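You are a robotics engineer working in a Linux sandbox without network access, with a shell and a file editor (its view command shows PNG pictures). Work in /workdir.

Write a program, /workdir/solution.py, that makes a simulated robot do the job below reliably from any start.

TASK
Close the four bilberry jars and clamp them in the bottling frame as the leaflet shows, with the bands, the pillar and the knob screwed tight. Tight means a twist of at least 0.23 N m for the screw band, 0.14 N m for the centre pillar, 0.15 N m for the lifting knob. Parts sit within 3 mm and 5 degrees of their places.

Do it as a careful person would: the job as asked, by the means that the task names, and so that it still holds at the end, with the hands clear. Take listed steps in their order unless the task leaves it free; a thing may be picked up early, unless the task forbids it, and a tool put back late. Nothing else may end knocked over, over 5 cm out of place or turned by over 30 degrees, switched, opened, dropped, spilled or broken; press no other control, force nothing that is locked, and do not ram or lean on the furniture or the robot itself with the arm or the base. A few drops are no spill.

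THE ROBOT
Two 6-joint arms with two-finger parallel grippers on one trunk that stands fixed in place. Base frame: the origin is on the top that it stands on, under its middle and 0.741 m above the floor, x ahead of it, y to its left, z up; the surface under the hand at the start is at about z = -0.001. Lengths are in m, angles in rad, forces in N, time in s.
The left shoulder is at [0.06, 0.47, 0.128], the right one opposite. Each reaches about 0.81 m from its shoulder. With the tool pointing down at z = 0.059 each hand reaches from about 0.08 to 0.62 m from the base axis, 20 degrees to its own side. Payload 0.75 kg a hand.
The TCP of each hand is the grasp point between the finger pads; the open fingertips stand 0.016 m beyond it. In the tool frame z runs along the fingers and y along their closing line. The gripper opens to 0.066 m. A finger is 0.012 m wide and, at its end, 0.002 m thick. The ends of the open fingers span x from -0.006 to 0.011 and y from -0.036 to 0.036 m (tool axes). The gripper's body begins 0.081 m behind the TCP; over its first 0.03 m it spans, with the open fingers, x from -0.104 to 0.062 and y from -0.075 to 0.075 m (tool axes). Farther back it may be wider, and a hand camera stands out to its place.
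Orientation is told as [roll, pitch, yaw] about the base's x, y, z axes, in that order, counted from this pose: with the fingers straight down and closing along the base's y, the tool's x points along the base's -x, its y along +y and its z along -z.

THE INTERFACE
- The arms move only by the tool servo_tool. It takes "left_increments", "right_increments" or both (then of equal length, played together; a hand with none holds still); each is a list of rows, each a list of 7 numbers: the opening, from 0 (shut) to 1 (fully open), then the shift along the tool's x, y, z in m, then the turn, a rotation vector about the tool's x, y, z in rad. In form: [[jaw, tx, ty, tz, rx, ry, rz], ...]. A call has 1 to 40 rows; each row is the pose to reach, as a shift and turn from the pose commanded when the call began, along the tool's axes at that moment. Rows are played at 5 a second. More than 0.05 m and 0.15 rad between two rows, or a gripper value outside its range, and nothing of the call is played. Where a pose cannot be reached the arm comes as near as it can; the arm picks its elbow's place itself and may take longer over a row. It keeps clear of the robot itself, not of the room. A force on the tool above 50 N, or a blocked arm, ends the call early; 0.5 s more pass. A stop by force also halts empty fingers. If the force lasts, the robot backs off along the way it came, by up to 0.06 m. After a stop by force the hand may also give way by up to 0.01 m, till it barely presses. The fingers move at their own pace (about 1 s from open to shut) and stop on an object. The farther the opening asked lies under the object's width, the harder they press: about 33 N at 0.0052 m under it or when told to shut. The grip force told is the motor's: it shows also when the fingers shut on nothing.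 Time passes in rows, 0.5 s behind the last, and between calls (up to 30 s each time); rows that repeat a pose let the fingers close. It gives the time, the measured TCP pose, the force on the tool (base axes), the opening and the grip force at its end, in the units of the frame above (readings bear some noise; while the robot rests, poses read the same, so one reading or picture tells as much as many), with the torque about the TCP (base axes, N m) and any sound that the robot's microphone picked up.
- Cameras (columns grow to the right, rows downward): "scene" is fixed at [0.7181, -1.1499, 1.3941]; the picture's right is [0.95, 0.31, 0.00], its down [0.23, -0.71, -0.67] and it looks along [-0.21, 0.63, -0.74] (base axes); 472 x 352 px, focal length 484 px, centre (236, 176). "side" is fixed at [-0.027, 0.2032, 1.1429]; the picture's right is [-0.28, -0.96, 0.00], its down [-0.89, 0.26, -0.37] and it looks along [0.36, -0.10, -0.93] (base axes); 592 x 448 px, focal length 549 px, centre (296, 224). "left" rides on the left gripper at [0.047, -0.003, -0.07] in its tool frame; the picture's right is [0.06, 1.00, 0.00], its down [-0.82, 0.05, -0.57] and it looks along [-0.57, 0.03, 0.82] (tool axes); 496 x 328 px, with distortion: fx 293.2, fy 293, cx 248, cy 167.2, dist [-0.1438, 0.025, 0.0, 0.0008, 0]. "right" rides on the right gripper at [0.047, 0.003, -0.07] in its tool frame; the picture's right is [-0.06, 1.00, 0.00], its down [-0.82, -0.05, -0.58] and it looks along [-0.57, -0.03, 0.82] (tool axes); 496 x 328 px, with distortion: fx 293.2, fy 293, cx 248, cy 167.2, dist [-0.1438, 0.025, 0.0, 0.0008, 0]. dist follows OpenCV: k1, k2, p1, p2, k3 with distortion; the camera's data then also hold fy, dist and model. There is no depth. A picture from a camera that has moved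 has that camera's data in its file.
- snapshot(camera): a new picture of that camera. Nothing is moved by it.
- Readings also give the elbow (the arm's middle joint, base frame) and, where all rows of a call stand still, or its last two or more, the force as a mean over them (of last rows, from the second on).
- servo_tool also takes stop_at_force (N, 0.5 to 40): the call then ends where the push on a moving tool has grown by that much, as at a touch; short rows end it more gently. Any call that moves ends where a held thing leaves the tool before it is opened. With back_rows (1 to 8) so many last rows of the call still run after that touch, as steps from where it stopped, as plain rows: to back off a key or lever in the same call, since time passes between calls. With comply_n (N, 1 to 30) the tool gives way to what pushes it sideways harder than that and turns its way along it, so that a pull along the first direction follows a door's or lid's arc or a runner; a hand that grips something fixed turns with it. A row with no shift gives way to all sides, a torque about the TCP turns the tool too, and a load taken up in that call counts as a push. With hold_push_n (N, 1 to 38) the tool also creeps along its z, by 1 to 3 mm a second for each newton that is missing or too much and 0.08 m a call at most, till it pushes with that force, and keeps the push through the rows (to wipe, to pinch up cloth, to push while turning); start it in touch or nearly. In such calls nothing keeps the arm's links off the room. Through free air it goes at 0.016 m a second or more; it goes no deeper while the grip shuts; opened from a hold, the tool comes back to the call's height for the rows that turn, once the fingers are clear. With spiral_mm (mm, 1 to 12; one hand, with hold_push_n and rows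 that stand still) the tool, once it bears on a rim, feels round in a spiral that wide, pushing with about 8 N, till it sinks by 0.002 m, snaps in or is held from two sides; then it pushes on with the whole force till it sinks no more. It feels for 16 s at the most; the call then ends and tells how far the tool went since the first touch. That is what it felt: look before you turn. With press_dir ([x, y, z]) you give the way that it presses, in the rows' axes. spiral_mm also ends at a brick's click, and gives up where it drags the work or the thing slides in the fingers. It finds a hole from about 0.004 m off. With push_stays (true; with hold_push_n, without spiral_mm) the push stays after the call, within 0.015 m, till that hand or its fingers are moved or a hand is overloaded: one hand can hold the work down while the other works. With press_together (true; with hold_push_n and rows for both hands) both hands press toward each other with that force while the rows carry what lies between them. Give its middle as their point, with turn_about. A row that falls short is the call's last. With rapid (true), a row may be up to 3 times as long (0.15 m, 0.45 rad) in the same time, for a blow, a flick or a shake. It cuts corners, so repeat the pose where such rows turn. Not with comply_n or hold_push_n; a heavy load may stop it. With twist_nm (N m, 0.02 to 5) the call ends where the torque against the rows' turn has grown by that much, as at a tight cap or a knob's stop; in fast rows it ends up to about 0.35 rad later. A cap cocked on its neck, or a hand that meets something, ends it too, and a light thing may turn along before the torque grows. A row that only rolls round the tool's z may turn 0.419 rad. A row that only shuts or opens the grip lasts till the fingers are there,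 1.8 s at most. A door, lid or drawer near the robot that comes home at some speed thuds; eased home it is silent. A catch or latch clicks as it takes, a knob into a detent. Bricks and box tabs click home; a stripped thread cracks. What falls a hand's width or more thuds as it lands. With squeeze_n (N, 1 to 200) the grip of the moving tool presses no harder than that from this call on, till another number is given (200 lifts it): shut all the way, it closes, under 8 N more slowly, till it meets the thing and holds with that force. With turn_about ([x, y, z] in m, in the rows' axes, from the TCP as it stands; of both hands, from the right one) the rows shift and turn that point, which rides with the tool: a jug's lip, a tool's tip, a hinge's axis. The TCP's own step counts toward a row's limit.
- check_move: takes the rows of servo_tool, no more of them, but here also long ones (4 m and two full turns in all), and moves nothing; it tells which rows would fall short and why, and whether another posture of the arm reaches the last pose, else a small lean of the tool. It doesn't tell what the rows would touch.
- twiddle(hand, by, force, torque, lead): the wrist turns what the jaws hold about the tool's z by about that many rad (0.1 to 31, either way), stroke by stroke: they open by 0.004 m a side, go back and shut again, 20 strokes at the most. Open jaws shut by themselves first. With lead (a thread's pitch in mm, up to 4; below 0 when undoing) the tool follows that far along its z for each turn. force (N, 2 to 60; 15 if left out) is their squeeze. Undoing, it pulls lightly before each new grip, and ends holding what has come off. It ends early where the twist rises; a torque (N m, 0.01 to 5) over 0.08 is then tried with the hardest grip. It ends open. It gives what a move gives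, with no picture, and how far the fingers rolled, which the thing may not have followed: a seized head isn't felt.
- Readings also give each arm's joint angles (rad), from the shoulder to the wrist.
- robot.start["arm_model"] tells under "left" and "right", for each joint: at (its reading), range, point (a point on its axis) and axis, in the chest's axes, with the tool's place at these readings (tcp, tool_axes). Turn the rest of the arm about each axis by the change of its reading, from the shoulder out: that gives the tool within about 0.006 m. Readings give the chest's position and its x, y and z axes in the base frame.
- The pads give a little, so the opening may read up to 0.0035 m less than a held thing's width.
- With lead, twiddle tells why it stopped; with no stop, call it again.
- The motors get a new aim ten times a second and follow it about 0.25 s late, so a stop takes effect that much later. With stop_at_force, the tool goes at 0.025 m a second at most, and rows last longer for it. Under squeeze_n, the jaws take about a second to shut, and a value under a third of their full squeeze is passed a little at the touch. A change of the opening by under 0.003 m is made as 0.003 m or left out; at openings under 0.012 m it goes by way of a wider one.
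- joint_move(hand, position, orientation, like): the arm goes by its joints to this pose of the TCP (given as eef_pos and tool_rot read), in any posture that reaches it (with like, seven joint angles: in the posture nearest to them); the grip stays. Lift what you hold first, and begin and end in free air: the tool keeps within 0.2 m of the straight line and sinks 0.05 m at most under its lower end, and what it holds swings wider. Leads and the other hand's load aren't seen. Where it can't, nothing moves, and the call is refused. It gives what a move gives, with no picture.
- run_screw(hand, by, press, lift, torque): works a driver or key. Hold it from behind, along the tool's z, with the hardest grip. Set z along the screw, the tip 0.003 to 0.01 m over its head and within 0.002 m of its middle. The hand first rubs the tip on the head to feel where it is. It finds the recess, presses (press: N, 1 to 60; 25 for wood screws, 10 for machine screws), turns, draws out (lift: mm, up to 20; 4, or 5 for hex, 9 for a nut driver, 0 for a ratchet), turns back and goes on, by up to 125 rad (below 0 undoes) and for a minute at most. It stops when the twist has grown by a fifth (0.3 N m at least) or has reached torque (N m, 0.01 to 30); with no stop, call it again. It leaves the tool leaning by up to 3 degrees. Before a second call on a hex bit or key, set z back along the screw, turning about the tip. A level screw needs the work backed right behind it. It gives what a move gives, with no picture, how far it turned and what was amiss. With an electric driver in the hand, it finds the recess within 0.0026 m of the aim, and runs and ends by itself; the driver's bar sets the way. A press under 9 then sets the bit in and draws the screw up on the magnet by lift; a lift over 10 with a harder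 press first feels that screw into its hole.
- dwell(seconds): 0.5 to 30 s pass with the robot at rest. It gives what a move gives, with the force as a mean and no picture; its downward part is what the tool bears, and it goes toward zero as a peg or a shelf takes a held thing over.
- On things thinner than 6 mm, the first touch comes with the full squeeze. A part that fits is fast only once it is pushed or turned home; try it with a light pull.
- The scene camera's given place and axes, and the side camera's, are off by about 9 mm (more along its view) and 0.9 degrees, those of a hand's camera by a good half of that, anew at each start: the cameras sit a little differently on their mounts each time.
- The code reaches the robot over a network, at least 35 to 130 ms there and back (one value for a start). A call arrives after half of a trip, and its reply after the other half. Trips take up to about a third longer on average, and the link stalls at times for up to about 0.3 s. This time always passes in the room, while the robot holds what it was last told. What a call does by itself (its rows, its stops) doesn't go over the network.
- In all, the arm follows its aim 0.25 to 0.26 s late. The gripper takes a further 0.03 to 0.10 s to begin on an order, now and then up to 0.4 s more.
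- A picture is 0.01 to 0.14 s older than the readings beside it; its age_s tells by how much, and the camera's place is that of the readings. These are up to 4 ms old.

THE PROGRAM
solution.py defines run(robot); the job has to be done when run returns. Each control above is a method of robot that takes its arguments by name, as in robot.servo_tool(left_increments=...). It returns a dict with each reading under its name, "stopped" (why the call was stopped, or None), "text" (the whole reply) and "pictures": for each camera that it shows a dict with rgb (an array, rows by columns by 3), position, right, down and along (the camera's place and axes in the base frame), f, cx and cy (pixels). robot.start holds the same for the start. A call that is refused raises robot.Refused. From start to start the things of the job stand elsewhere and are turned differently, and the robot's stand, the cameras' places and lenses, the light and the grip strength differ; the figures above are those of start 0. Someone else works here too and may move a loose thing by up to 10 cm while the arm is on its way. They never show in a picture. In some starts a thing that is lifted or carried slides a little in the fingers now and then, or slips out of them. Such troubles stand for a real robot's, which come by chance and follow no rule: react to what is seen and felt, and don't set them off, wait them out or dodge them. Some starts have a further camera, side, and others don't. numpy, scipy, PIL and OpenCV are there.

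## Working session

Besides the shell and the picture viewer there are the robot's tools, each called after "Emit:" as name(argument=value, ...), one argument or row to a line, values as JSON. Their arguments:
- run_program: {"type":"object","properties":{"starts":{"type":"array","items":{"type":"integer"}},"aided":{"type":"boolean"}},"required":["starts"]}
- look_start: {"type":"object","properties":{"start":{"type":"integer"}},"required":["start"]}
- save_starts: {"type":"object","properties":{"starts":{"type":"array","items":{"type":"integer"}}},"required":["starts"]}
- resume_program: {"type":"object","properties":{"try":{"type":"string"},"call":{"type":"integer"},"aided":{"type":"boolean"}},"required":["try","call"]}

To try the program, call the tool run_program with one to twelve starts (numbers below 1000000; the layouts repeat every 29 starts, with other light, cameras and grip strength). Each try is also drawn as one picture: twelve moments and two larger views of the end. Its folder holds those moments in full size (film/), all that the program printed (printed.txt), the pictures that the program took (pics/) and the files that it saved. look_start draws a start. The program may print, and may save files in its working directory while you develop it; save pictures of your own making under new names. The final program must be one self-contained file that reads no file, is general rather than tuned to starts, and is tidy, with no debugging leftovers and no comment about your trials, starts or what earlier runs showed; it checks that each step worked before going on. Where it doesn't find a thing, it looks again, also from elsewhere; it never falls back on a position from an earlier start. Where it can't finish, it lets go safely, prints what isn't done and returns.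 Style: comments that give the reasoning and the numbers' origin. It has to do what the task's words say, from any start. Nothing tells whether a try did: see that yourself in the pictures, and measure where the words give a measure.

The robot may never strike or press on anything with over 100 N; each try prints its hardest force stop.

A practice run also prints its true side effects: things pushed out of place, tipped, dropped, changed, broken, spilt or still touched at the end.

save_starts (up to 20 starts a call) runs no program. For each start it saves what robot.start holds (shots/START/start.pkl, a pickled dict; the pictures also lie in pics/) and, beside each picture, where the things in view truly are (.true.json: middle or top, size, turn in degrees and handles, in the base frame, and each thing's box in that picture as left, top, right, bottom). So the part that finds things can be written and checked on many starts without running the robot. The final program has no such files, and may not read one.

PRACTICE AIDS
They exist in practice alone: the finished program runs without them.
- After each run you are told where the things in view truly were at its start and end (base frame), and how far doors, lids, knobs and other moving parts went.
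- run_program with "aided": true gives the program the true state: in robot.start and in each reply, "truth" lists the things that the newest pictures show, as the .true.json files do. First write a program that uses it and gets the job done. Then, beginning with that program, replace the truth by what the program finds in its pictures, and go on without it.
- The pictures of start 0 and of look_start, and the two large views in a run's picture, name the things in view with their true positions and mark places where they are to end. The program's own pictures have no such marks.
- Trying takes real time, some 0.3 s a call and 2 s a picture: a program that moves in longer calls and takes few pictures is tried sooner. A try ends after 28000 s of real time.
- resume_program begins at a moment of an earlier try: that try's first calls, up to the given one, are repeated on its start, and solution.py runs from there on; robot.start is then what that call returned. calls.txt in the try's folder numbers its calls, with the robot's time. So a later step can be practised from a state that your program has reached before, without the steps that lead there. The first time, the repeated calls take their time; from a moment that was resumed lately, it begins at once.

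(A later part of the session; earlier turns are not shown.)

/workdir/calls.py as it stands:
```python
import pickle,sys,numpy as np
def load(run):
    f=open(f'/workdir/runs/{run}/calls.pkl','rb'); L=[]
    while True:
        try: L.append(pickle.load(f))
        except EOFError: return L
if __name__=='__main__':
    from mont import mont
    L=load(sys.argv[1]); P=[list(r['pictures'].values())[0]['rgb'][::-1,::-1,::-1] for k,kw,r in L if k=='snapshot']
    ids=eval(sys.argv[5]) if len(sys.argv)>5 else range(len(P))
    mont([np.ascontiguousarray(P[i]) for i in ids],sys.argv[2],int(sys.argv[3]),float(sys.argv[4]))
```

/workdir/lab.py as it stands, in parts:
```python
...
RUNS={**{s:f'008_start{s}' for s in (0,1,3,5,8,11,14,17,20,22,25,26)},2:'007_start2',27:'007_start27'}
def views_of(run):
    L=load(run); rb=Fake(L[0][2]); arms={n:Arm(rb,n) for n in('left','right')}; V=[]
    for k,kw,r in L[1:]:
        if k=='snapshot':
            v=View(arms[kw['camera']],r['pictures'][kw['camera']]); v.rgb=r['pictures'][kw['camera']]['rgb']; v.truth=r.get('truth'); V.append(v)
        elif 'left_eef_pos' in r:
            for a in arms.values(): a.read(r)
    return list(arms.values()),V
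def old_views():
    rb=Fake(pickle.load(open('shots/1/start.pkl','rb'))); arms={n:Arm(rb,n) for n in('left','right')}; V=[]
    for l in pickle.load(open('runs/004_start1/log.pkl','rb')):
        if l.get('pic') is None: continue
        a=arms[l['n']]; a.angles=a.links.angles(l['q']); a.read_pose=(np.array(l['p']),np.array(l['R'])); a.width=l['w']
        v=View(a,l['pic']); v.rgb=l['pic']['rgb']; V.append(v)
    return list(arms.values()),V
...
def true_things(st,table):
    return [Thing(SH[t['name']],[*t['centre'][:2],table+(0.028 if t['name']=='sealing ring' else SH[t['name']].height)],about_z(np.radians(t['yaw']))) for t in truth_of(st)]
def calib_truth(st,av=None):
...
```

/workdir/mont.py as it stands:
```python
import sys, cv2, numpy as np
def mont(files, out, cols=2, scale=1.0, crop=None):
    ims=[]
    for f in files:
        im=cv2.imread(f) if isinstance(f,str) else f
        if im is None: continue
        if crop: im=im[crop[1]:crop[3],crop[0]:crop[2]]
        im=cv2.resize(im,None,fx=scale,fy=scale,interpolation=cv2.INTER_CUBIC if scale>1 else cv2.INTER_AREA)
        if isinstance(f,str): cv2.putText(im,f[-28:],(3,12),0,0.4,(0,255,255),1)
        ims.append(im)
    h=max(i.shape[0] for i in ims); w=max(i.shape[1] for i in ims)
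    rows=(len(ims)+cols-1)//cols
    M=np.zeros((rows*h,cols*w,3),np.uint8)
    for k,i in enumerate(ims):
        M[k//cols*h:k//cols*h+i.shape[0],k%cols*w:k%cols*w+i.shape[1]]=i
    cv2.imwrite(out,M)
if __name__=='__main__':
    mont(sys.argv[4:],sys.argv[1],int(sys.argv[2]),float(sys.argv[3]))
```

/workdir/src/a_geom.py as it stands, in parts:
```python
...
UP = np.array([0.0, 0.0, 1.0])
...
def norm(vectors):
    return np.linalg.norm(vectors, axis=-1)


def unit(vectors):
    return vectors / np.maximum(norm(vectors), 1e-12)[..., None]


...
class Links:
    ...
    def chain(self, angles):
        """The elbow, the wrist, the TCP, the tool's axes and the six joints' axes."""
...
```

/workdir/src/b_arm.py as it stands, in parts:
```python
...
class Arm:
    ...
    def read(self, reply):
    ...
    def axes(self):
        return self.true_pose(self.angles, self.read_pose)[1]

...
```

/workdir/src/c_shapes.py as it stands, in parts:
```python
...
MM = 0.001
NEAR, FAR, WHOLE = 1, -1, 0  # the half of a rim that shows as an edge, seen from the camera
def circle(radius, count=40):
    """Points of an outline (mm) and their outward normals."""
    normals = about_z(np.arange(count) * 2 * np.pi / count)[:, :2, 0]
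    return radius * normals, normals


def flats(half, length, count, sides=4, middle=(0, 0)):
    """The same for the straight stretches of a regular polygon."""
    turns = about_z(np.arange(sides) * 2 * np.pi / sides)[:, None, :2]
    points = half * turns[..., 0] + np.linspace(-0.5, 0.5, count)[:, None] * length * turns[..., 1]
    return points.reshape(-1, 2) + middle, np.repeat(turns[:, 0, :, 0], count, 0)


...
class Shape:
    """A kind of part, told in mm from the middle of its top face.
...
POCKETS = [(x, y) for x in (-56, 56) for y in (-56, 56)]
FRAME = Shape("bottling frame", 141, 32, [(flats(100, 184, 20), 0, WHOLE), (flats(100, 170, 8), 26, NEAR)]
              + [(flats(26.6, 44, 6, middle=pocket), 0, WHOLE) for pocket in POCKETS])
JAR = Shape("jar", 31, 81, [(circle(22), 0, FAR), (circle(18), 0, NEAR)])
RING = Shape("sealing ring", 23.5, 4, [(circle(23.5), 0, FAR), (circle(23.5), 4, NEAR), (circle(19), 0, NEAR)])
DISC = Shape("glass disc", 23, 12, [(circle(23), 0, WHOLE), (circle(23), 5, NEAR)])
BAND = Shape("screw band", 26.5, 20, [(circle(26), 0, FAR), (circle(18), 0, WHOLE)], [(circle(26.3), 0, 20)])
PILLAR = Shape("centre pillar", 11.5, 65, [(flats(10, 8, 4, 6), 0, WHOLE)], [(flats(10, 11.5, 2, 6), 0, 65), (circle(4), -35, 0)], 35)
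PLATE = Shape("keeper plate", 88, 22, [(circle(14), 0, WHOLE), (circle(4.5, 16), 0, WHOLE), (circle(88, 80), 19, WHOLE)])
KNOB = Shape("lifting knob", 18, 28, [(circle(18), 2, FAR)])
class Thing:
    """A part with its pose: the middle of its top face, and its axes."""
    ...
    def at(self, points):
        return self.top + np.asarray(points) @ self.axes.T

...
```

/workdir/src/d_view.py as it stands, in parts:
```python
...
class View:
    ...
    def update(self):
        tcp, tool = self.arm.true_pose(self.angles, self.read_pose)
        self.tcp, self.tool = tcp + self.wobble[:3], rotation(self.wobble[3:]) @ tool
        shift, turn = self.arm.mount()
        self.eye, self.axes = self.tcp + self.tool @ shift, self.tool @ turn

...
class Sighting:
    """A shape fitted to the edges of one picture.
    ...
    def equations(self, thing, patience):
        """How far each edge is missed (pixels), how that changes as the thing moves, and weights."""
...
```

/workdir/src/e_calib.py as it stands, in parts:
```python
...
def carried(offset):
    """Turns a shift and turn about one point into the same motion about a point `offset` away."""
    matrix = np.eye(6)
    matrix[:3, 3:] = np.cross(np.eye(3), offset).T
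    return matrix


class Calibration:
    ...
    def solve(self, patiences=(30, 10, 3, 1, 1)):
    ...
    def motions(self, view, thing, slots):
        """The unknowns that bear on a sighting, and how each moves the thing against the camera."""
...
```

View /workdir/tmp/a.png

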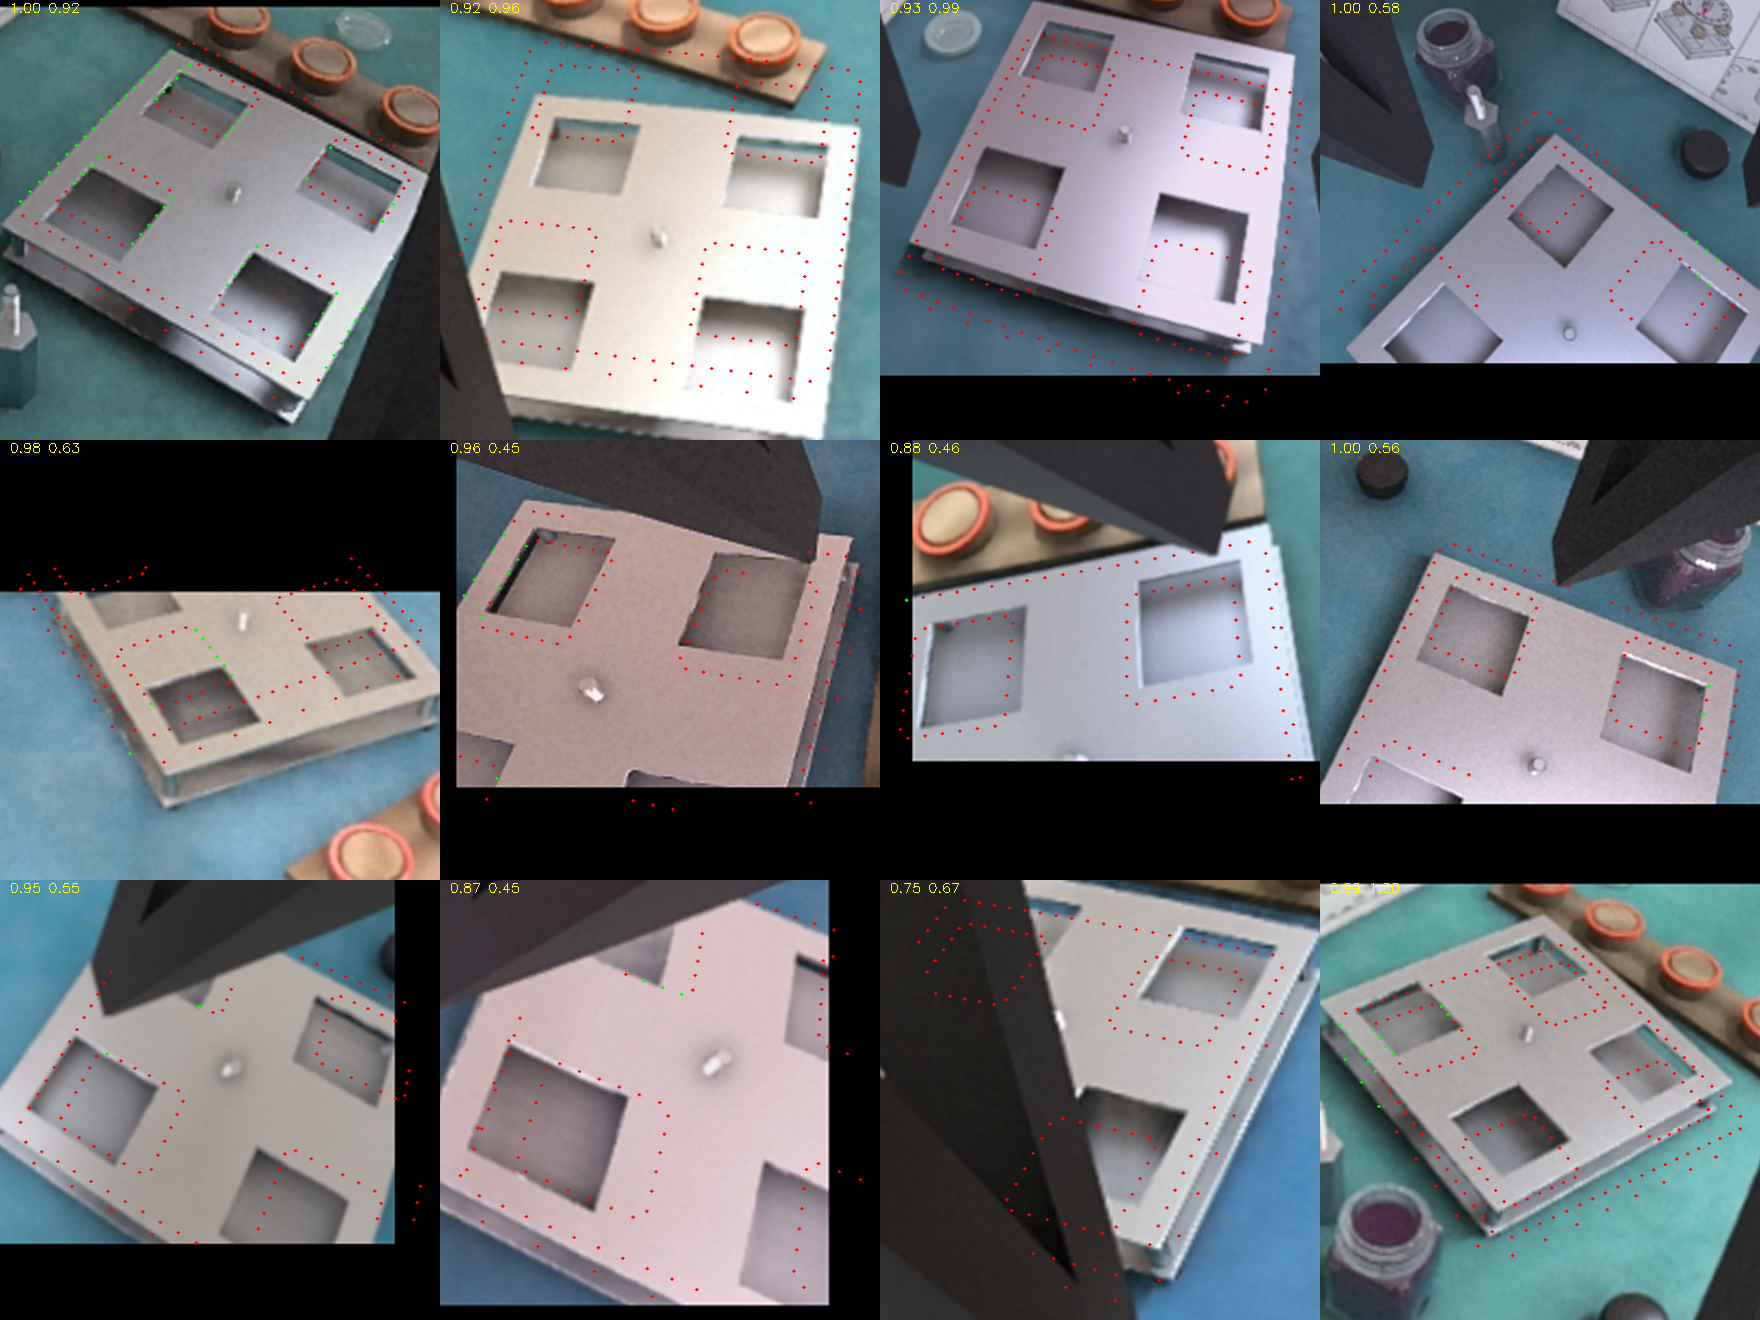

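```bash
cd /workdir && sed -i "s/a.links.angles(l\['q'\])/a.links.angles(np.insert(l['q'],2,0))/" lab.py && rm tmp/a.png; python3 /tmp/t.py
```

```text
bottling frame 39 [228.68  96.06  28.04] [ -7.32   1.06 -12.96] [0.2, 0.2, 0.046]
jar 6 [387.86 355.48  73.89] [-8.14  1.48 -2.61] [0.052, 0.052, 0.081]
sealing ring 18 [226.   -83.07  24.27] [-7.   -0.07  1.27] [0.047, 0.047, 0.004]
glass disc 16 [112.57 -69.67   6.56] [-6.43  0.33 -0.44] [0.046, 0.046, 0.012]
jar 11 [187.9  328.54  73.74] [-7.1   0.54 -2.76] [0.052, 0.052, 0.081]
sealing ring 20 [299.24 -91.29  24.25] [-6.76  0.71  1.25] [0.047, 0.047, 0.004]
glass disc 11 [ 206.71 -209.76    6.93] [-6.29  0.24 -0.07] [0.046, 0.046, 0.012]
jar 2 [494.76 382.22  77.52] [-14.24  -6.78   1.02] [0.052, 0.052, 0.081]
sealing ring 20 [372.65 -99.61  23.95] [-7.35  0.39  0.95] [0.047, 0.047, 0.004]
glass disc 12 [474.03 -19.64   6.71] [-7.97  1.36 -0.29] [0.046, 0.046, 0.012]
jar 9 [421.88 222.14  74.44] [-7.12  1.14 -2.06] [0.052, 0.052, 0.081]
sealing ring 12 [ 446.09 -107.98   23.69] [-6.91  1.02  0.69] [0.047, 0.047, 0.004]
glass disc 6 [ 392.41 -355.43    5.52] [-6.59  1.57 -1.48] [0.046, 0.046, 0.012]
keeper plate 4 [512.41 568.81  14.32] [-9.59  2.81 -2.68] [0.176, 0.176, 0.022]
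screw band 15 [ 313.97 -181.5    15.36] [-7.03  1.5   0.36] [0.053, 0.053, 0.02]
screw band 6 [ 242.42 -341.14   14.72] [-6.58  0.86 -0.28] [0.053, 0.053, 0.02]
lifting knob 5 [509.63 247.51  21.  ] None None
centre pillar 14 [458.45 124.09  57.6 ] None None
[1.92 0.7  0.6  1.98 1.65 1.14]
[ 6.    9.38 -5.14  0.17 45.83 18.57  0.   -8.96  6.66 -9.73 29.68 -0.    4.25  2.    1.26  0.51  4.37 -1.15]
[  6.14   6.04  -6.58 -10.72  32.92 -26.82   0.    -7.95   8.64  -4.03   7.31   0.    -6.18   1.58  -0.8   -3.26  -2.29  -3.  ]
```

View /workdir/tmp/a.png

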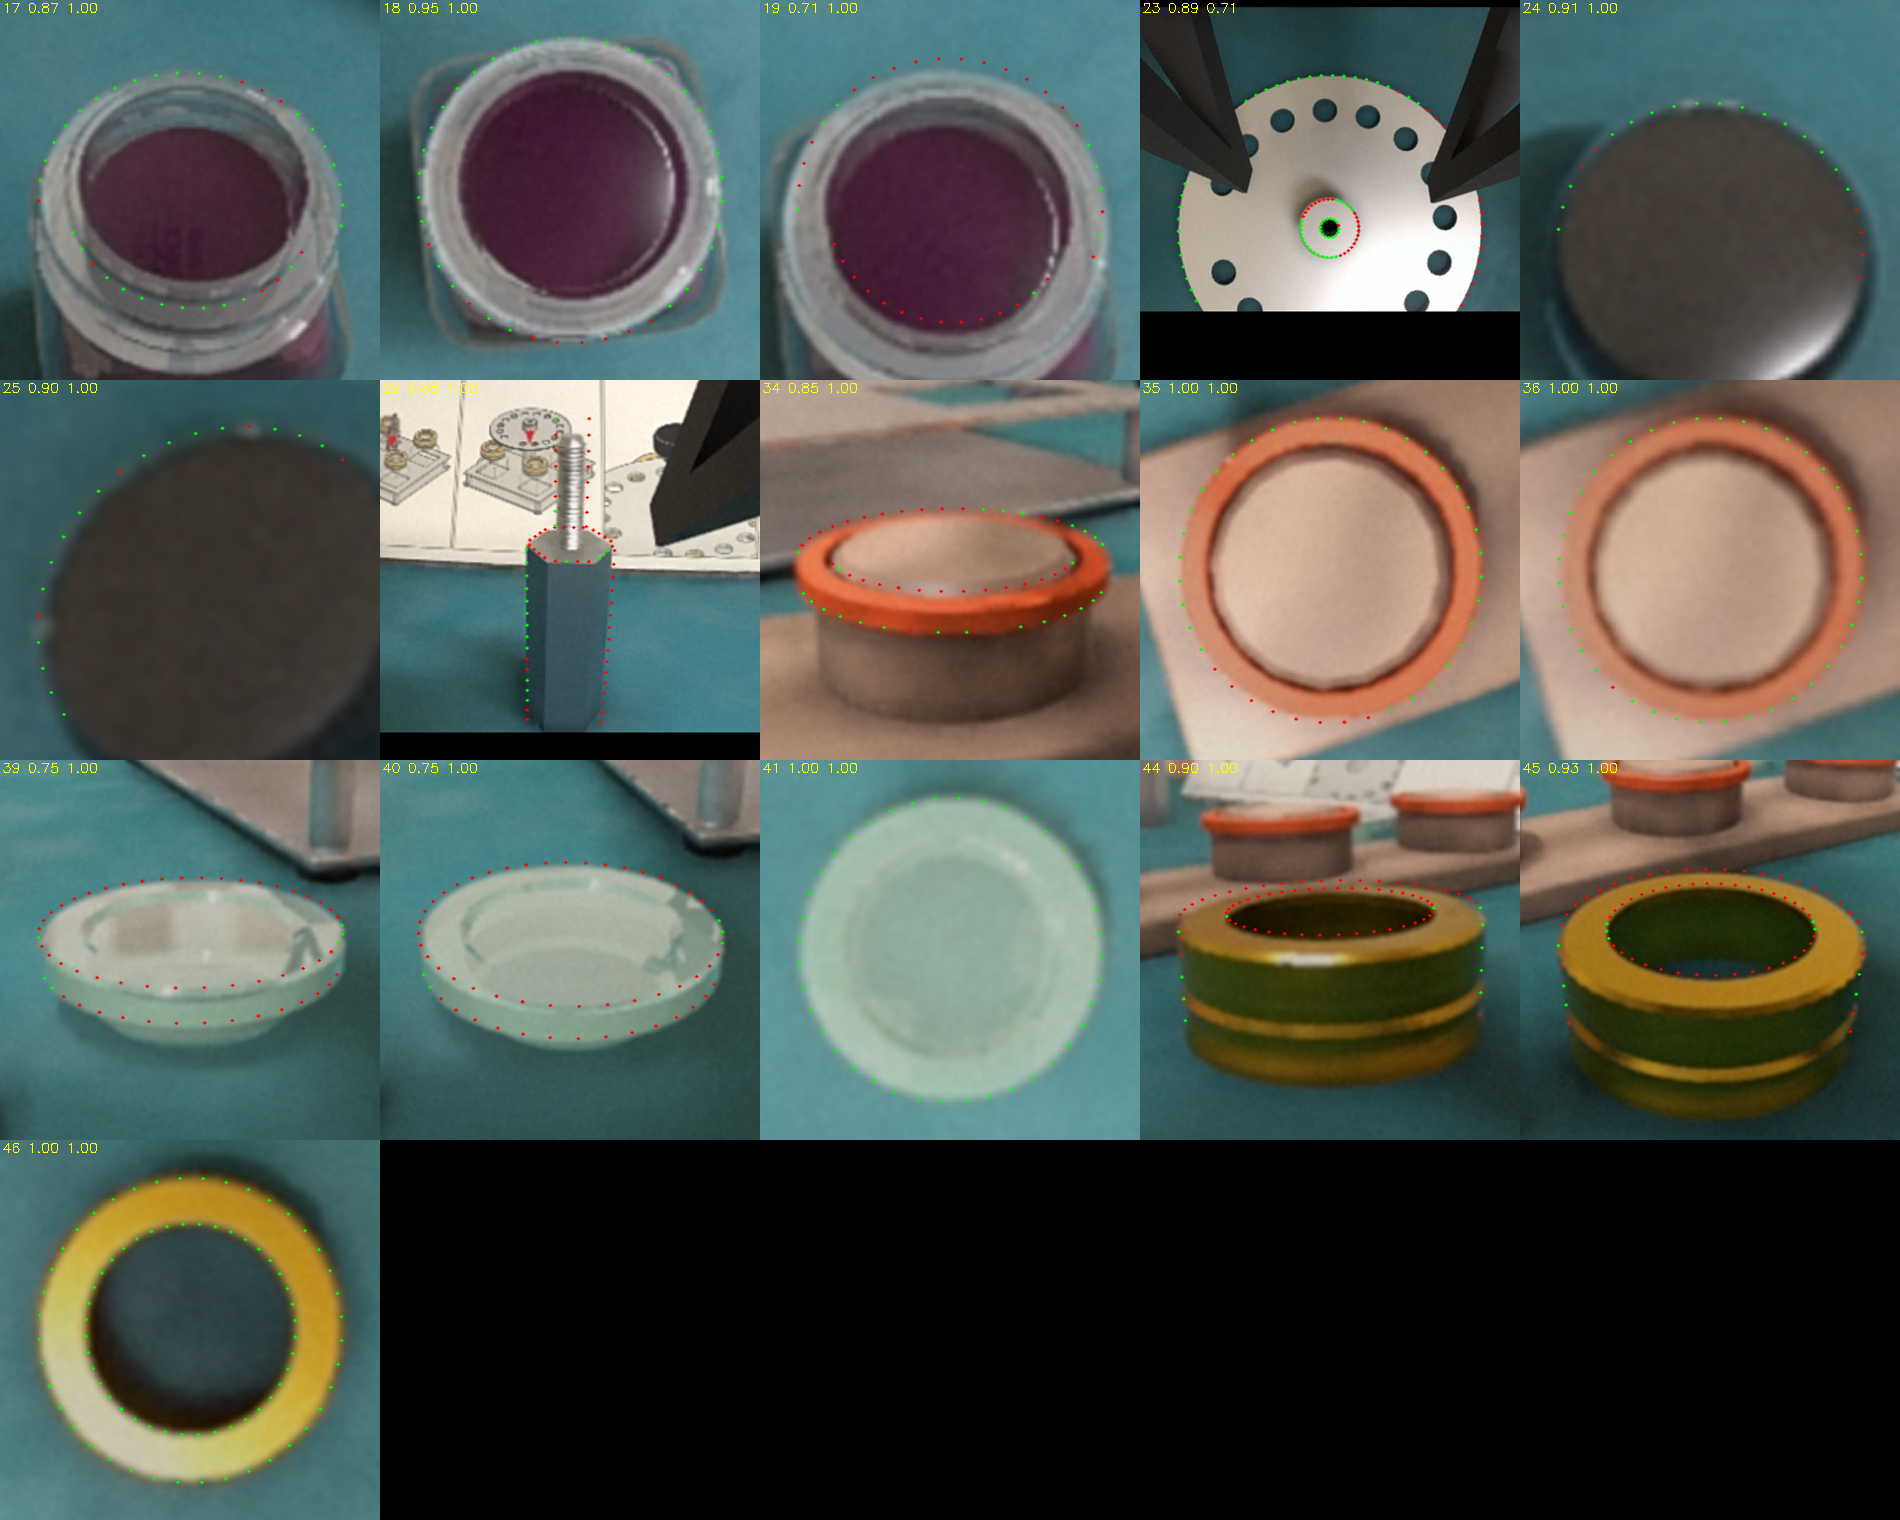

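```bash
cd /workdir && cat >> lab.py <<'E'
def rim_ids(s):
    sh=s.thing.shape; P=s.points/MM; ids=np.zeros(len(P),int); best=np.full(len(P),1e9); up=abs(s.tangents[:,2])>.5
    for i,((o,_),d,h) in enumerate(sh.rims):
        e=norm(P[:,None,:2]-o).min(1)+abs(P[:,2]+d)+up*100; ids[e<best]=i; best=np.minimum(e,best)
    for i,((o,_),a,b) in enumerate(sh.walls):
        e=norm(P[:,None,:2]-o).min(1)+(~up)*100; ids[e<best]=i+len(sh.rims); best=np.minimum(e,best)
    out=np.where(up[:,None],unit(P*[1,1,0]),np.cross(s.tangents,UP)); return ids,out
def analyse(Cs,base=[.01]*3+[1e-6]*3,lens=[1e-6]*3,link=1e-6,wob=None,zs=1e-6,show=True,pat=.7,armsd=None):
    # one linear step with extra unknowns, shapes shared by all calibrations
    idx={}; sc=[]; st=[]
    def slot(k,s,v=None):
        if k not in idx: idx[k]=np.arange(len(sc),len(sc)+len(s)); sc.extend(s); st.extend(np.zeros(len(s)) if v is None else v)
        return idx[k]
    rows=[]
    for C in Cs:
        for s,t in C.evidence:
            v=s.view; a=v.arm; sl={C:slot(C,[.01],[C.table]),a:slot(a,C.ARM if armsd is None else armsd,a.errors),v:slot(v,C.WOBBLE if wob is None else wob,v.wobble)}
            if t: sl[t]=slot(t,[.05,.05,zs,1e-6,1e-6,.1])
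            u,M=C.motions(v,t,sl); m,J,w=s.equations(t or Thing(None,v.tcp,v.tool),1e9); U=[u]; A=[J@M]
            if t:
                U.append(slot((a,'base'),base)); A.append(-J@carried(t.top-a.links.shoulder))
                el,wr,tc,_,_=a.links.chain(v.angles); U.append(slot((a,'link'),[link]*2)); A.append(-J[:,:3]@unit(np.array([el-a.links.shoulder,wr-el])).T)
                sh=t.shape; n=len(sh.rims)+len(sh.walls); ids,out=rim_ids(s); oh=np.eye(n)[ids]
                U+=[slot((sh,'r'),[1e-6 if sh is FRAME else .001]+[.001]*(n-1)),slot((sh,'depth'),[1e-6]+[.002]*(n-1)),slot((sh,'top'),[1e-6 if sh is BAND else .003])]
                A+=[oh*(J[:,:3]*(out@t.axes.T)).sum(1)[:,None],-oh*J[:,2:3],J[:,2:3]]
                X=(t.at(s.points)-v.eye)@v.axes; X=unit(X); pl=s.planes*293
                U.append(slot((a,'lens'),lens)); A.append(np.c_[(pl[:,:2]*X[:,:2]).sum(1),pl[:,:2]*X[:,2:]])
            rows.append((np.concatenate(U),np.hstack(A),m,w))
    sc=np.array(sc); st=np.array(st); x=np.zeros(len(sc))
    for p in (3,1.5,pat,pat,pat):
        H=np.eye(len(sc)); g=st/sc; g=g.copy(); cost=0
        for u,A,m,w in rows:
            r=m+A@x[u]; ww=w/(1+(r/p)**2); B=A*sc[u]; H[np.ix_(u,u)]+=(B.T*ww)@B; g[u]+=(B.T*ww)@m; cost+=(w*p*p*np.log1p((r/p)**2)).sum()
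        cost+=(((st+x)/sc)**2).sum(); x=-np.linalg.solve(H,g)*sc
    W=np.array([(st+x)[i] for k,i in idx.items() if isinstance(k,View)]); print('cost %.0f  evid %.0f'%(cost,cost+np.linalg.slogdet(H)[1]),'wob',W.std(0)*1e3)
    if show:
        for k,i in idx.items():
            if isinstance(k,tuple) and sc[i].max()>2e-6 and (show>1 or isinstance(k[0],Shape)): print(k[0].name,k[1],x[i]*1e3)
            if isinstance(k,Arm) and show>1: print(k.name,(st+x)[i]*1e3)
    return idx,x
def add_parts(C,V,T,fr,kinds,sps=(.006,.003),far=.5,sup=.7):
    for sp in sps:
        C.evidence=[e for e in C.evidence if e[1] in(None,fr)]
        for t in T:
            if t.shape not in kinds: continue
            for v in V:
                if norm(v.eye-t.top)>far: continue
                s=Sighting(v,t,[sp,sp,.002,0,0,.3*(t.shape is PILLAR)+.02*(t.shape is JAR)],[o for o in T if o is not t and o.shape in(JAR,PILLAR)])
                if s.support>sup and s.seen>.6: C.evidence.append((s,t)); s.rel=(v.axes.T@(s.thing.top-v.eye),v.axes.T@s.thing.axes)
        C.solve((10,3,1,1,1,1))
        for v in V: v.update()
        for s,t in C.evidence:
            if hasattr(s,'rel'): s.thing=Thing(t.shape,s.view.eye+s.view.axes@s.rel[0],s.view.axes@s.rel[1])
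def start1():
    arms,V=old_views(); a2,V2=views_of(RUNS[1])
    for v in V2: v.arm=arms[v.arm.name=='right']
    arms,VV,C,T,fr=calib_truth(1,(arms,V+V2))
    for t in T:
        if t is not fr: t.top[0]-=.007
    T+=[Thing(KNOB,[.5096,.2475,C.table+KNOB.height]),Thing(PILLAR,[.4585,.124,C.table+PILLAR.height])]
    return arms,VV,C,T,fr
E
sed -i 's/^PILLAR = .*/PILLAR = Shape("centre pillar", 11, 63, [(flats(9.5, 7, 4, 6), 0, WHOLE)], [(flats(9.5, 10.97, 2, 6), 0, 63), (circle(3), -30, 0)], 32)/' src/c_shapes.py
cat > /tmp/t.py <<'E'
exec(open('lab.py').read())
arms,V,C,T,fr=start1(); add_parts(C,V,T,fr,(RING,DISC,BAND,PLATE,PILLAR),far=.4)
analyse([C],base=[1e-6]*6,show=0)
analyse([C],show=0)
analyse([C],base=[.01]*5+[1e-6],show=0)
analyse([C],lens=[.01]*3,show=0)
analyse([C],link=.003,show=0)
for w in(.0001,.0003,.001):
  for r in(.0005,.001,.002): print(w,r,end=' '); analyse([C],wob=[w]*3+[r]*3,show=0)
analyse([C],base=[.01]*5+[1e-6],lens=[.01]*3,link=.003,show=2)
E
python3 /tmp/t.py
```

```text
cost 3512  evid 5011 wob [1.53 0.76 0.52 1.35 1.78 1.11]
cost 3509  evid 5022 wob [1.53 0.76 0.52 1.35 1.76 1.12]
cost 3475  evid 5005 wob [1.53 0.75 0.51 1.24 1.7  1.12]
cost 3470  evid 5009 wob [1.51 0.75 0.57 1.36 1.8  1.15]
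cost 3484  evid 5010 wob [1.5  0.75 0.5  1.34 1.7  1.17]
0.0001 0.0005 cost 5937  evid 6981 wob [0.18 0.12 0.12 0.56 0.72 0.31]
0.0001 0.001 cost 5610  evid 6749 wob [0.17 0.1  0.11 1.48 2.17 0.8 ]
0.0001 0.002 cost 5013  evid 6301 wob [0.13 0.07 0.09 2.81 4.66 1.43]
0.0003 0.0005 cost 4933  evid 6170 wob [1.25 0.59 0.5  0.28 0.37 0.25]
0.0003 0.001 cost 4790  evid 6084 wob [1.21 0.57 0.46 0.83 1.2  0.66]
0.0003 0.002 cost 4534  evid 5944 wob [1.13 0.54 0.39 1.89 2.93 1.43]
0.001 0.0005 cost 2950  evid 4516 wob [1.85 0.99 0.7  0.18 0.13 0.22]
0.001 0.001 cost 2901  evid 4505 wob [1.83 0.97 0.69 0.52 0.42 0.55]
0.001 0.002 cost 2830  evid 4515 wob [1.8  0.96 0.67 1.15 1.07 1.01]
cost 3402  evid 4972 wob [1.48 0.73 0.54 1.24 1.71 1.23]
left [  4.39   9.53 -36.06  -1.76  43.51  17.61   0.    -7.66 121.68  75.36 -20.32  -0.     2.38   1.75   5.17   2.2   12.64  -1.97]
left base [ 1.39 -1.88  0.81  1.31 -4.39 -0.  ]
left link [ 1.04 -3.06]
bottling frame r [ 0.    0.32 -0.08  0.    0.01 -0.08]
bottling frame depth [-0.    1.46  0.42  0.27  0.21  0.06]
bottling frame top [0.25]
left lens [-11.76  -2.29  -7.9 ]
right [  5.94  11.98  -9.55 -12.59  31.28 -27.94   0.   -21.31  14.48  -1.81   5.96  -0.    -6.26   1.39   0.25  -4.04  -3.64  -1.52]
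right base [-1.21  1.54  3.46 -5.98  3.58  0.  ]
right link [-0.89 -0.63]
right lens [-6.42  0.09 -0.79]
sealing ring r [0.24 0.05 0.75]
sealing ring depth [ 0.   -0.95 -1.21]
sealing ring top [-0.66]
glass disc r [ 0.19 -0.47]
glass disc depth [0.   0.03]
glass disc top [-0.84]
keeper plate r [-0.23 -0.18 -1.11]
keeper plate depth [-0.    0.02 -0.82]
keeper plate top [4.12]
screw band r [-0.48 -0.39 -0.48]
screw band depth [ 0.   -0.27 -0.36]
centre pillar r [0.72 0.56 0.05]
centre pillar depth [-0.   -0.1  -0.24]
centre pillar top [1.74]
```

```bash
cd /workdir && cat > /tmp/t.py <<'E'
exec(open('lab.py').read())
arms,V,C,T,fr=start1(); C.WOBBLE=np.array([.002]*3+[.001]*3); add_parts(C,V,T,fr,(RING,DISC,BAND),far=.4)
idx,x=analyse([C],show=2)
for i,v in enumerate(V):
    if v in idx and (i%2==0 or i>50): print(i,v.arm.name[0],(v.tcp*1e3).round(),v.angles,((v.wobble+x[idx[v]])*1e3).round(1))
E
python3 /tmp/t.py
```

```text
cost 2253  evid 3856 wob [0.82 0.62 0.69 0.52 0.38 0.52]
left [  2.36   6.    -1.11   1.89  44.94  17.69   0.    -6.88   5.75 -22.16   6.45  -0.     4.19   1.98  -0.42  -0.11   5.17   0.25]
left base [ 2.3  -0.75 -0.96  0.   -0.    0.  ]
bottling frame r [ 0.    0.26 -0.1  -0.    0.01 -0.07]
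bottling frame depth [-0.    1.53  0.4   0.24  0.18  0.02]
bottling frame top [0.23]
right [  1.04  13.85   0.06 -10.15  28.91 -28.19   0.   -17.54  -3.45  27.33  20.49  -0.    -5.56   1.25   0.93  -3.34  -4.46  -1.14]
right base [-2.1   0.93  4.83 -0.    0.    0.  ]
sealing ring r [0.23 0.06 0.73]
sealing ring depth [ 0.   -0.96 -1.14]
sealing ring top [-0.71]
glass disc r [ 0.23 -0.41]
glass disc depth [ 0.   -0.01]
glass disc top [-1.04]
screw band r [-0.59 -0.46 -0.6 ]
screw band depth [ 0.   -0.25 -0.34]
0 l [256. 152. 222.] [-1.03  0.28  1.29  0.    1.59  0.9 ] [-0.  -0.1 -0.7  0.1 -0.1 -0.9]
2 l [183. 124. 230.] [-1.24  0.24  1.31  0.01  1.59 -0.91] [-0.2 -0.1 -0.1 -0.6  0.7  0.1]
4 l [217.  50. 231.] [-1.22  0.54  0.89  0.01  1.71 -2.48] [-0.4 -0.3 -0.3 -0.3  0.1  0.1]
6 l [224. 128. 145.] [-1.14  0.33  1.48  0.01  1.36 -0.01] [ 0.3  0.3 -0.3 -0.  -0.2 -0.4]
8 l [209.  93. 154.] [-1.2   0.39  1.36  0.01  1.38 -1.67] [-0.   0.3  0.1 -0.2  0.1  0.1]
10 l [183. 212. 170.] [-1.14 -0.25  2.04  0.01  0.96 -0.02] [ 0.1 -0.1  0.2  0.5  0.  -0.1]
12 l [271. 175. 202.] [-0.78  0.29  1.38 -0.33  1.58  0.36] [ 0.5  0.  -0.  -0.2 -0.4  0.6]
14 l [126.  60. 183.] [-1.59  0.49  1.17  0.38  1.62 -1.97] [ 0.   0.7 -0.9 -0.1 -1.1  0.7]
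16 l [160. 361. 170.] [-0.83 -0.49  2.16 -0.    1.47 -0.03] [ 0.6 -0.1  0.8 -0.5 -0.1  0.2]
32 r [ 214. -134.  151.] [ 1.14  0.28  1.53 -0.    1.34 -0.  ] [ 0.5  0.2  0.6 -0.6  0.7  1.1]
34 r [ 208. -134.   36.] [ 1.16  0.19  2.31  0.09 -0.09 -0.09] [ 1.2  0.5 -0.4 -1.9 -1.   0. ]
36 r [236. -78. 144.] [ 1.15  0.8   0.82 -0.    1.95 -0.  ] [ 0.2  0.1  0.5  0.1 -0.1  0.5]
38 r [119. -79.  39.] [ 1.43  0.5   1.62 -0.01  1.02  0.01] [ 0.3  0.8 -0.2 -0.1 -0.  -0. ]
40 r [114. -99.  13.] [ 1.43  0.29  2.14 -0.04  0.21 -0.01] [-1.   1.1 -0.5  1.2  0.5 -0.8]
42 r [ 289. -220.  127.] [ 0.82  0.21  1.69  0.01  1.25 -0.01] [ 0.5  0.5 -0.6 -0.2 -1.1 -0.3]
44 r [ 279. -223.   18.] [ 0.84  0.16  2.45  0.01 -0.21  0.01] [-0.2  0.4  0.6  0.3 -0.2  0. ]
46 r [ 322. -179.  143.] [0.83 0.62 1.12 0.01 1.79 0.  ] [-0.   0.1 -0.2 -0.2  0.2 -0.1]
48 r [190. -51. 135.] [ 1.27  0.2   1.79 -0.02  0.57  0.02] [-0.7 -0.9 -0.6  1.   0.5  0.6]
50 r [103.  23. 137.] [ 1.7   0.58  1.27 -0.62  1.18  1.45] [-0.7 -0.1  0.5 -0.4  0.5  0.4]
54 l [196. 328. 300.] [-0.81 -0.2   1.54  0.    1.95 -0.01] [-0.  -0.7  1.1 -0.3 -0.1  0. ]
55 l [113. 282. 300.] [-1.3  -0.2   1.53 -0.    1.96  0.  ] [-0.2  0.1 -0.2  0.4 -0.2 -0.1]
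56 l [  7. 284. 299.] [-1.86 -0.21  1.54 -0.    1.96 -0.01] [-0.1  1.1 -1.1  0.2  0.1 -0.2]
57 l [214. 133. 257.] [-1.15  0.27  1.19  0.    1.7   1.  ] [-0.4 -0.4 -0.5  0.2 -0.1  0. ]
58 l [284. 125. 256.] [-1.    0.41  0.99  0.    1.74  0.2 ] [-0.5 -0.5 -0.1  0.1  0.   0.2]
59 l [321. 150. 260.] [-0.92  0.37  1.05  0.06  1.64 -0.61] [-1.   1.7  2.7 -0.2  0.  -0.1]
61 l [285. 121. 238.] [-0.96  0.36  1.12 -0.08  1.59 -2.27] [ 0.2 -0.4 -0.4 -0.  -0.1  0. ]
62 r [ 253. -512.  302.] [-0.21 -0.2   1.52 -0.    1.96 -0.02] [-0.5  0.2 -0.3 -0.   0.   0. ]
63 r [ 245. -412.  295.] [ 0.3  -0.21  1.56  0.    1.95  0.  ] [-0.1  0.  -0.6 -0.  -0.  -0. ]
64 r [ 198. -329.  298.] [ 0.8  -0.2   1.54 -0.    1.95  0.  ] [ 0.1 -0.4  0.2  0.   0.  -0.6]
65 r [ 114. -278.  299.] [ 1.3  -0.2   1.53  0.    1.95  0.01] [ 0.2 -0.3  0.9  0.6  0.3 -0.3]
66 r [   7. -281.  300.] [ 1.86 -0.21  1.54  0.01  1.96  0.01] [ 1.2  0.8  0.9  0.2 -0.1 -0.2]
67 r [ 212. -129.  265.] [ 1.16  0.27  1.16 -0.01  1.71 -0.98] [ 0.6 -1.1  0.3 -0.3  0.4 -0.8]
68 r [ 286. -125.  256.] [ 0.99  0.41  1.   -0.01  1.73 -0.2 ] [ 0.1 -1.  -0.4 -0.2  0.5 -0.7]
69 r [ 321. -145.  251.] [ 0.93  0.37  1.07 -0.06  1.64  0.62] [ 0.2 -0.7 -0.5  0.1  0.1 -1.1]
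70 r [ 316. -148.  259.] [0.9  0.41 0.99 0.   1.74 1.4 ] [-0.3 -0.6  0.3 -0.2  0.   0.4]
71 r [ 286. -120.  236.] [0.96 0.37 1.13 0.07 1.58 2.26] [ 0.5 -0.9  0.5 -0.5  0.3  1.4]
```

```bash
cd /workdir && python3 - <<'E'
import re
s=open('src/c_shapes.py').read()
s=re.sub(r'RING = .*','RING = Shape("sealing ring", 23.6, 3.5, [(circle(23.6), 0, FAR), (circle(23.6), 3.2, NEAR), (circle(19.2), 0, NEAR)])',s)
s=re.sub(r'BAND = .*','BAND = Shape("screw band", 26.3, 20, [(circle(25.5), 0.2, FAR), (circle(17.55), 0, WHOLE)], [(circle(25.8), 0, 20)])',s)
s=s.replace('(flats(100, 170, 8), 26, NEAR)','(flats(100, 170, 8), 27, NEAR)')
open('src/c_shapes.py','w').write(s)
E
cat > /tmp/t.py <<'E'
exec(open('lab.py').read())
Cs=[]
for st in (0,3,5,8,11,20,22,26):
    arms,V,C,T,fr=calib_truth(st); d=fr.top-[t for t in true_things(st,C.table) if t.shape is FRAME][0].top
    for t in T:
        if t is not fr: t.top+=d
    add_parts(C,V,T,fr,(RING,DISC,BAND),sps=(.005,),far=.55); Cs.append(C)
analyse(Cs,base=[1e-6]*6,show=0)
analyse(Cs,base=[.003]*3+[1e-6]*3,show=0)
analyse(Cs,base=[.003]*3+[.005]*2+[1e-6],show=0)
analyse(Cs,base=[.003]*3+[1e-6]*3,lens=[.005]*3,show=0)
analyse(Cs,base=[.003]*3+[1e-6]*3,link=.002,show=0)
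for f in(1e-6,.01,.1): analyse(Cs,base=[.003]*3+[1e-6]*3,armsd=np.r_[C.ARM[:7],[f]*4,C.ARM[11:]],show=0)
for w in(.0001,.0003,.001):
  for r in(.0005,.001,.002): print(w,r,end=' '); analyse(Cs,base=[.003]*3+[1e-6]*3,wob=[w]*3+[r]*3,show=0)
idx,x=analyse(Cs,base=[.003]*3+[1e-6]*3,lens=[.005]*3,show=1)
for C in Cs:
    for a in C.arms: print(((a.errors+x[idx[a]])[:11]*1e3).round(),x[idx[a,'base']][:3]*1e3,x[idx[a,'lens']]*1e3)
E
python3 /tmp/t.py
```

```text
cost 6063  evid 11308 wob [0.19 0.18 0.22 1.11 0.92 0.9 ]
cost 6016  evid 11282 wob [0.17 0.15 0.22 1.07 0.89 0.89]
cost 5902  evid 11212 wob [0.14 0.12 0.14 0.59 0.55 0.74]
cost 5983  evid 11335 wob [0.17 0.15 0.2  1.09 0.88 0.89]
cost 6011  evid 11303 wob [0.16 0.15 0.21 1.07 0.88 0.89]
cost 6024  evid 11242 wob [0.17 0.16 0.22 1.1  0.9  0.9 ]
cost 6020  evid 11253 wob [0.17 0.15 0.22 1.08 0.89 0.9 ]
cost 6011  evid 11342 wob [0.17 0.15 0.22 1.07 0.87 0.88]
0.0001 0.0005 cost 6613  evid 11170 wob [0.04 0.04 0.03 0.37 0.32 0.34]
0.0001 0.001 cost 6343  evid 11100 wob [0.02 0.02 0.03 0.73 0.62 0.66]
0.0001 0.002 cost 6126  evid 11183 wob [0.02 0.01 0.02 1.28 1.1  0.92]
0.0003 0.0005 cost 6399  evid 11155 wob [0.15 0.16 0.18 0.23 0.18 0.29]
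0.0003 0.001 cost 6237  evid 11132 wob [0.12 0.12 0.15 0.6  0.48 0.62]
0.0003 0.002 cost 6066  evid 11217 wob [0.09 0.08 0.12 1.17 0.98 0.9 ]
0.001 0.0005 cost 6147  evid 11391 wob [0.31 0.34 0.6  0.13 0.12 0.25]
0.001 0.001 cost 6055  evid 11387 wob [0.3  0.3  0.53 0.39 0.34 0.56]
0.001 0.002 cost 5947  evid 11462 wob [0.29 0.26 0.43 0.9  0.78 0.89]
cost 5983  evid 11335 wob [0.17 0.15 0.2  1.09 0.88 0.89]
bottling frame r [ 0.   -0.27 -0.09 -0.11 -0.07 -0.08]
bottling frame depth [-0.    1.5   0.65  0.45  0.55  0.47]
bottling frame top [1.72]
sealing ring r [ 0.11 -0.03  0.99]
sealing ring depth [ 0.   -1.3  -0.72]
sealing ring top [0.5]
glass disc r [ 0.36 -0.06]
glass disc depth [ 0.   -3.26]
glass disc top [-1.3]
screw band r [ 0.02  0.03 -0.1 ]
screw band depth [ 0.    0.26 -1.52]
[  6.  -2.   2. -16.  11. -23.   0.  -0.   1.  -0.  -0.] [-0.5   1.96  0.02] [-1.    0.22 -1.03]
[-17.  -0.  -1.  56.  16.  30.   0.  -2.  -6.   2.  -7.] [ 0.44 -1.96  0.24] [-0.43 -1.61 -1.42]
[ -6.  -5.  -5.  -3. -35. -26.   0.   6.  -7.  -1.  -0.] [-0.71  0.07 -0.14] [ 0.65 -0.88 -1.68]
[-11.  -5.   2.  10.   5.  13.   0.   4.   2.  -1.   4.] [ 0.66 -0.1   0.14] [-1.15 -1.5  -1.66]
[ 25.   0.  -6. -87. -20. -31.   0.  -7. -16.   1.  -6.] [ 1.17  3.24 -0.17] [-1.45 -0.3  -1.33]
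[  2.  -3.   1.  -2. -35. -17.   0.   4.  -2.  -2.   6.] [-1.21 -3.19  0.66] [-3.35 -1.07 -1.83]
[-3. -3.  1. -1. 12.  2.  0.  4. -1. -2. -2.] [-0.55  1.29  0.8 ] [-2.38 -1.12 -3.39]
[-7.  1.  5. 19. 25. 51.  0. -2.  2. -2. -6.] [ 0.48 -1.31  0.24] [-2.89 -0.95 -1.62]
[ 16.  -4.   1. -34.  24.  27.   0.   7.   3.  -2.  -0.] [1.44 0.22 1.27] [-5.84 -0.72 -2.78]
[ 22.   3.   1. -45. -19.   6.   0.  -2.  -3.  -1.  -3.] [-1.47 -0.21 -0.59] [-4.76 -0.98 -2.49]
[-24.  -1.  -9.  43. -36. -29.   0.   2. -12.  -2.   3.] [-2.13  0.93 -0.21] [-4.8   0.59 -2.89]
[-30.  -6.  -2.  71.  33.  17.   0.  -3.  -9.  -0.  -3.] [ 1.99 -0.96  0.15] [-3.86 -2.42 -3.41]
[-32.   3.  -5.  87. -26.  43.   0.  10. -12.  -1.  -4.] [-2.47 -1.03 -0.1 ] [-4.76 -0.14 -3.15]
[-34. -14.   3.  84.  27.   8.   0.   6.   9.   3.   7.] [2.4  0.92 0.49] [-5.63 -1.74 -3.4 ]
[ 17.  -2.  -2. -37.  -7. -49.   0.   1.  -1.  -2.   0.] [1.11 0.12 0.49] [-3.17  0.46 -0.75]
[ 13.  -1.  -4. -23. -45.   3.   0.   2.  -6.  -1.   5.] [-1.15 -0.13 -0.59] [-1.36 -0.77 -2.1 ]
```

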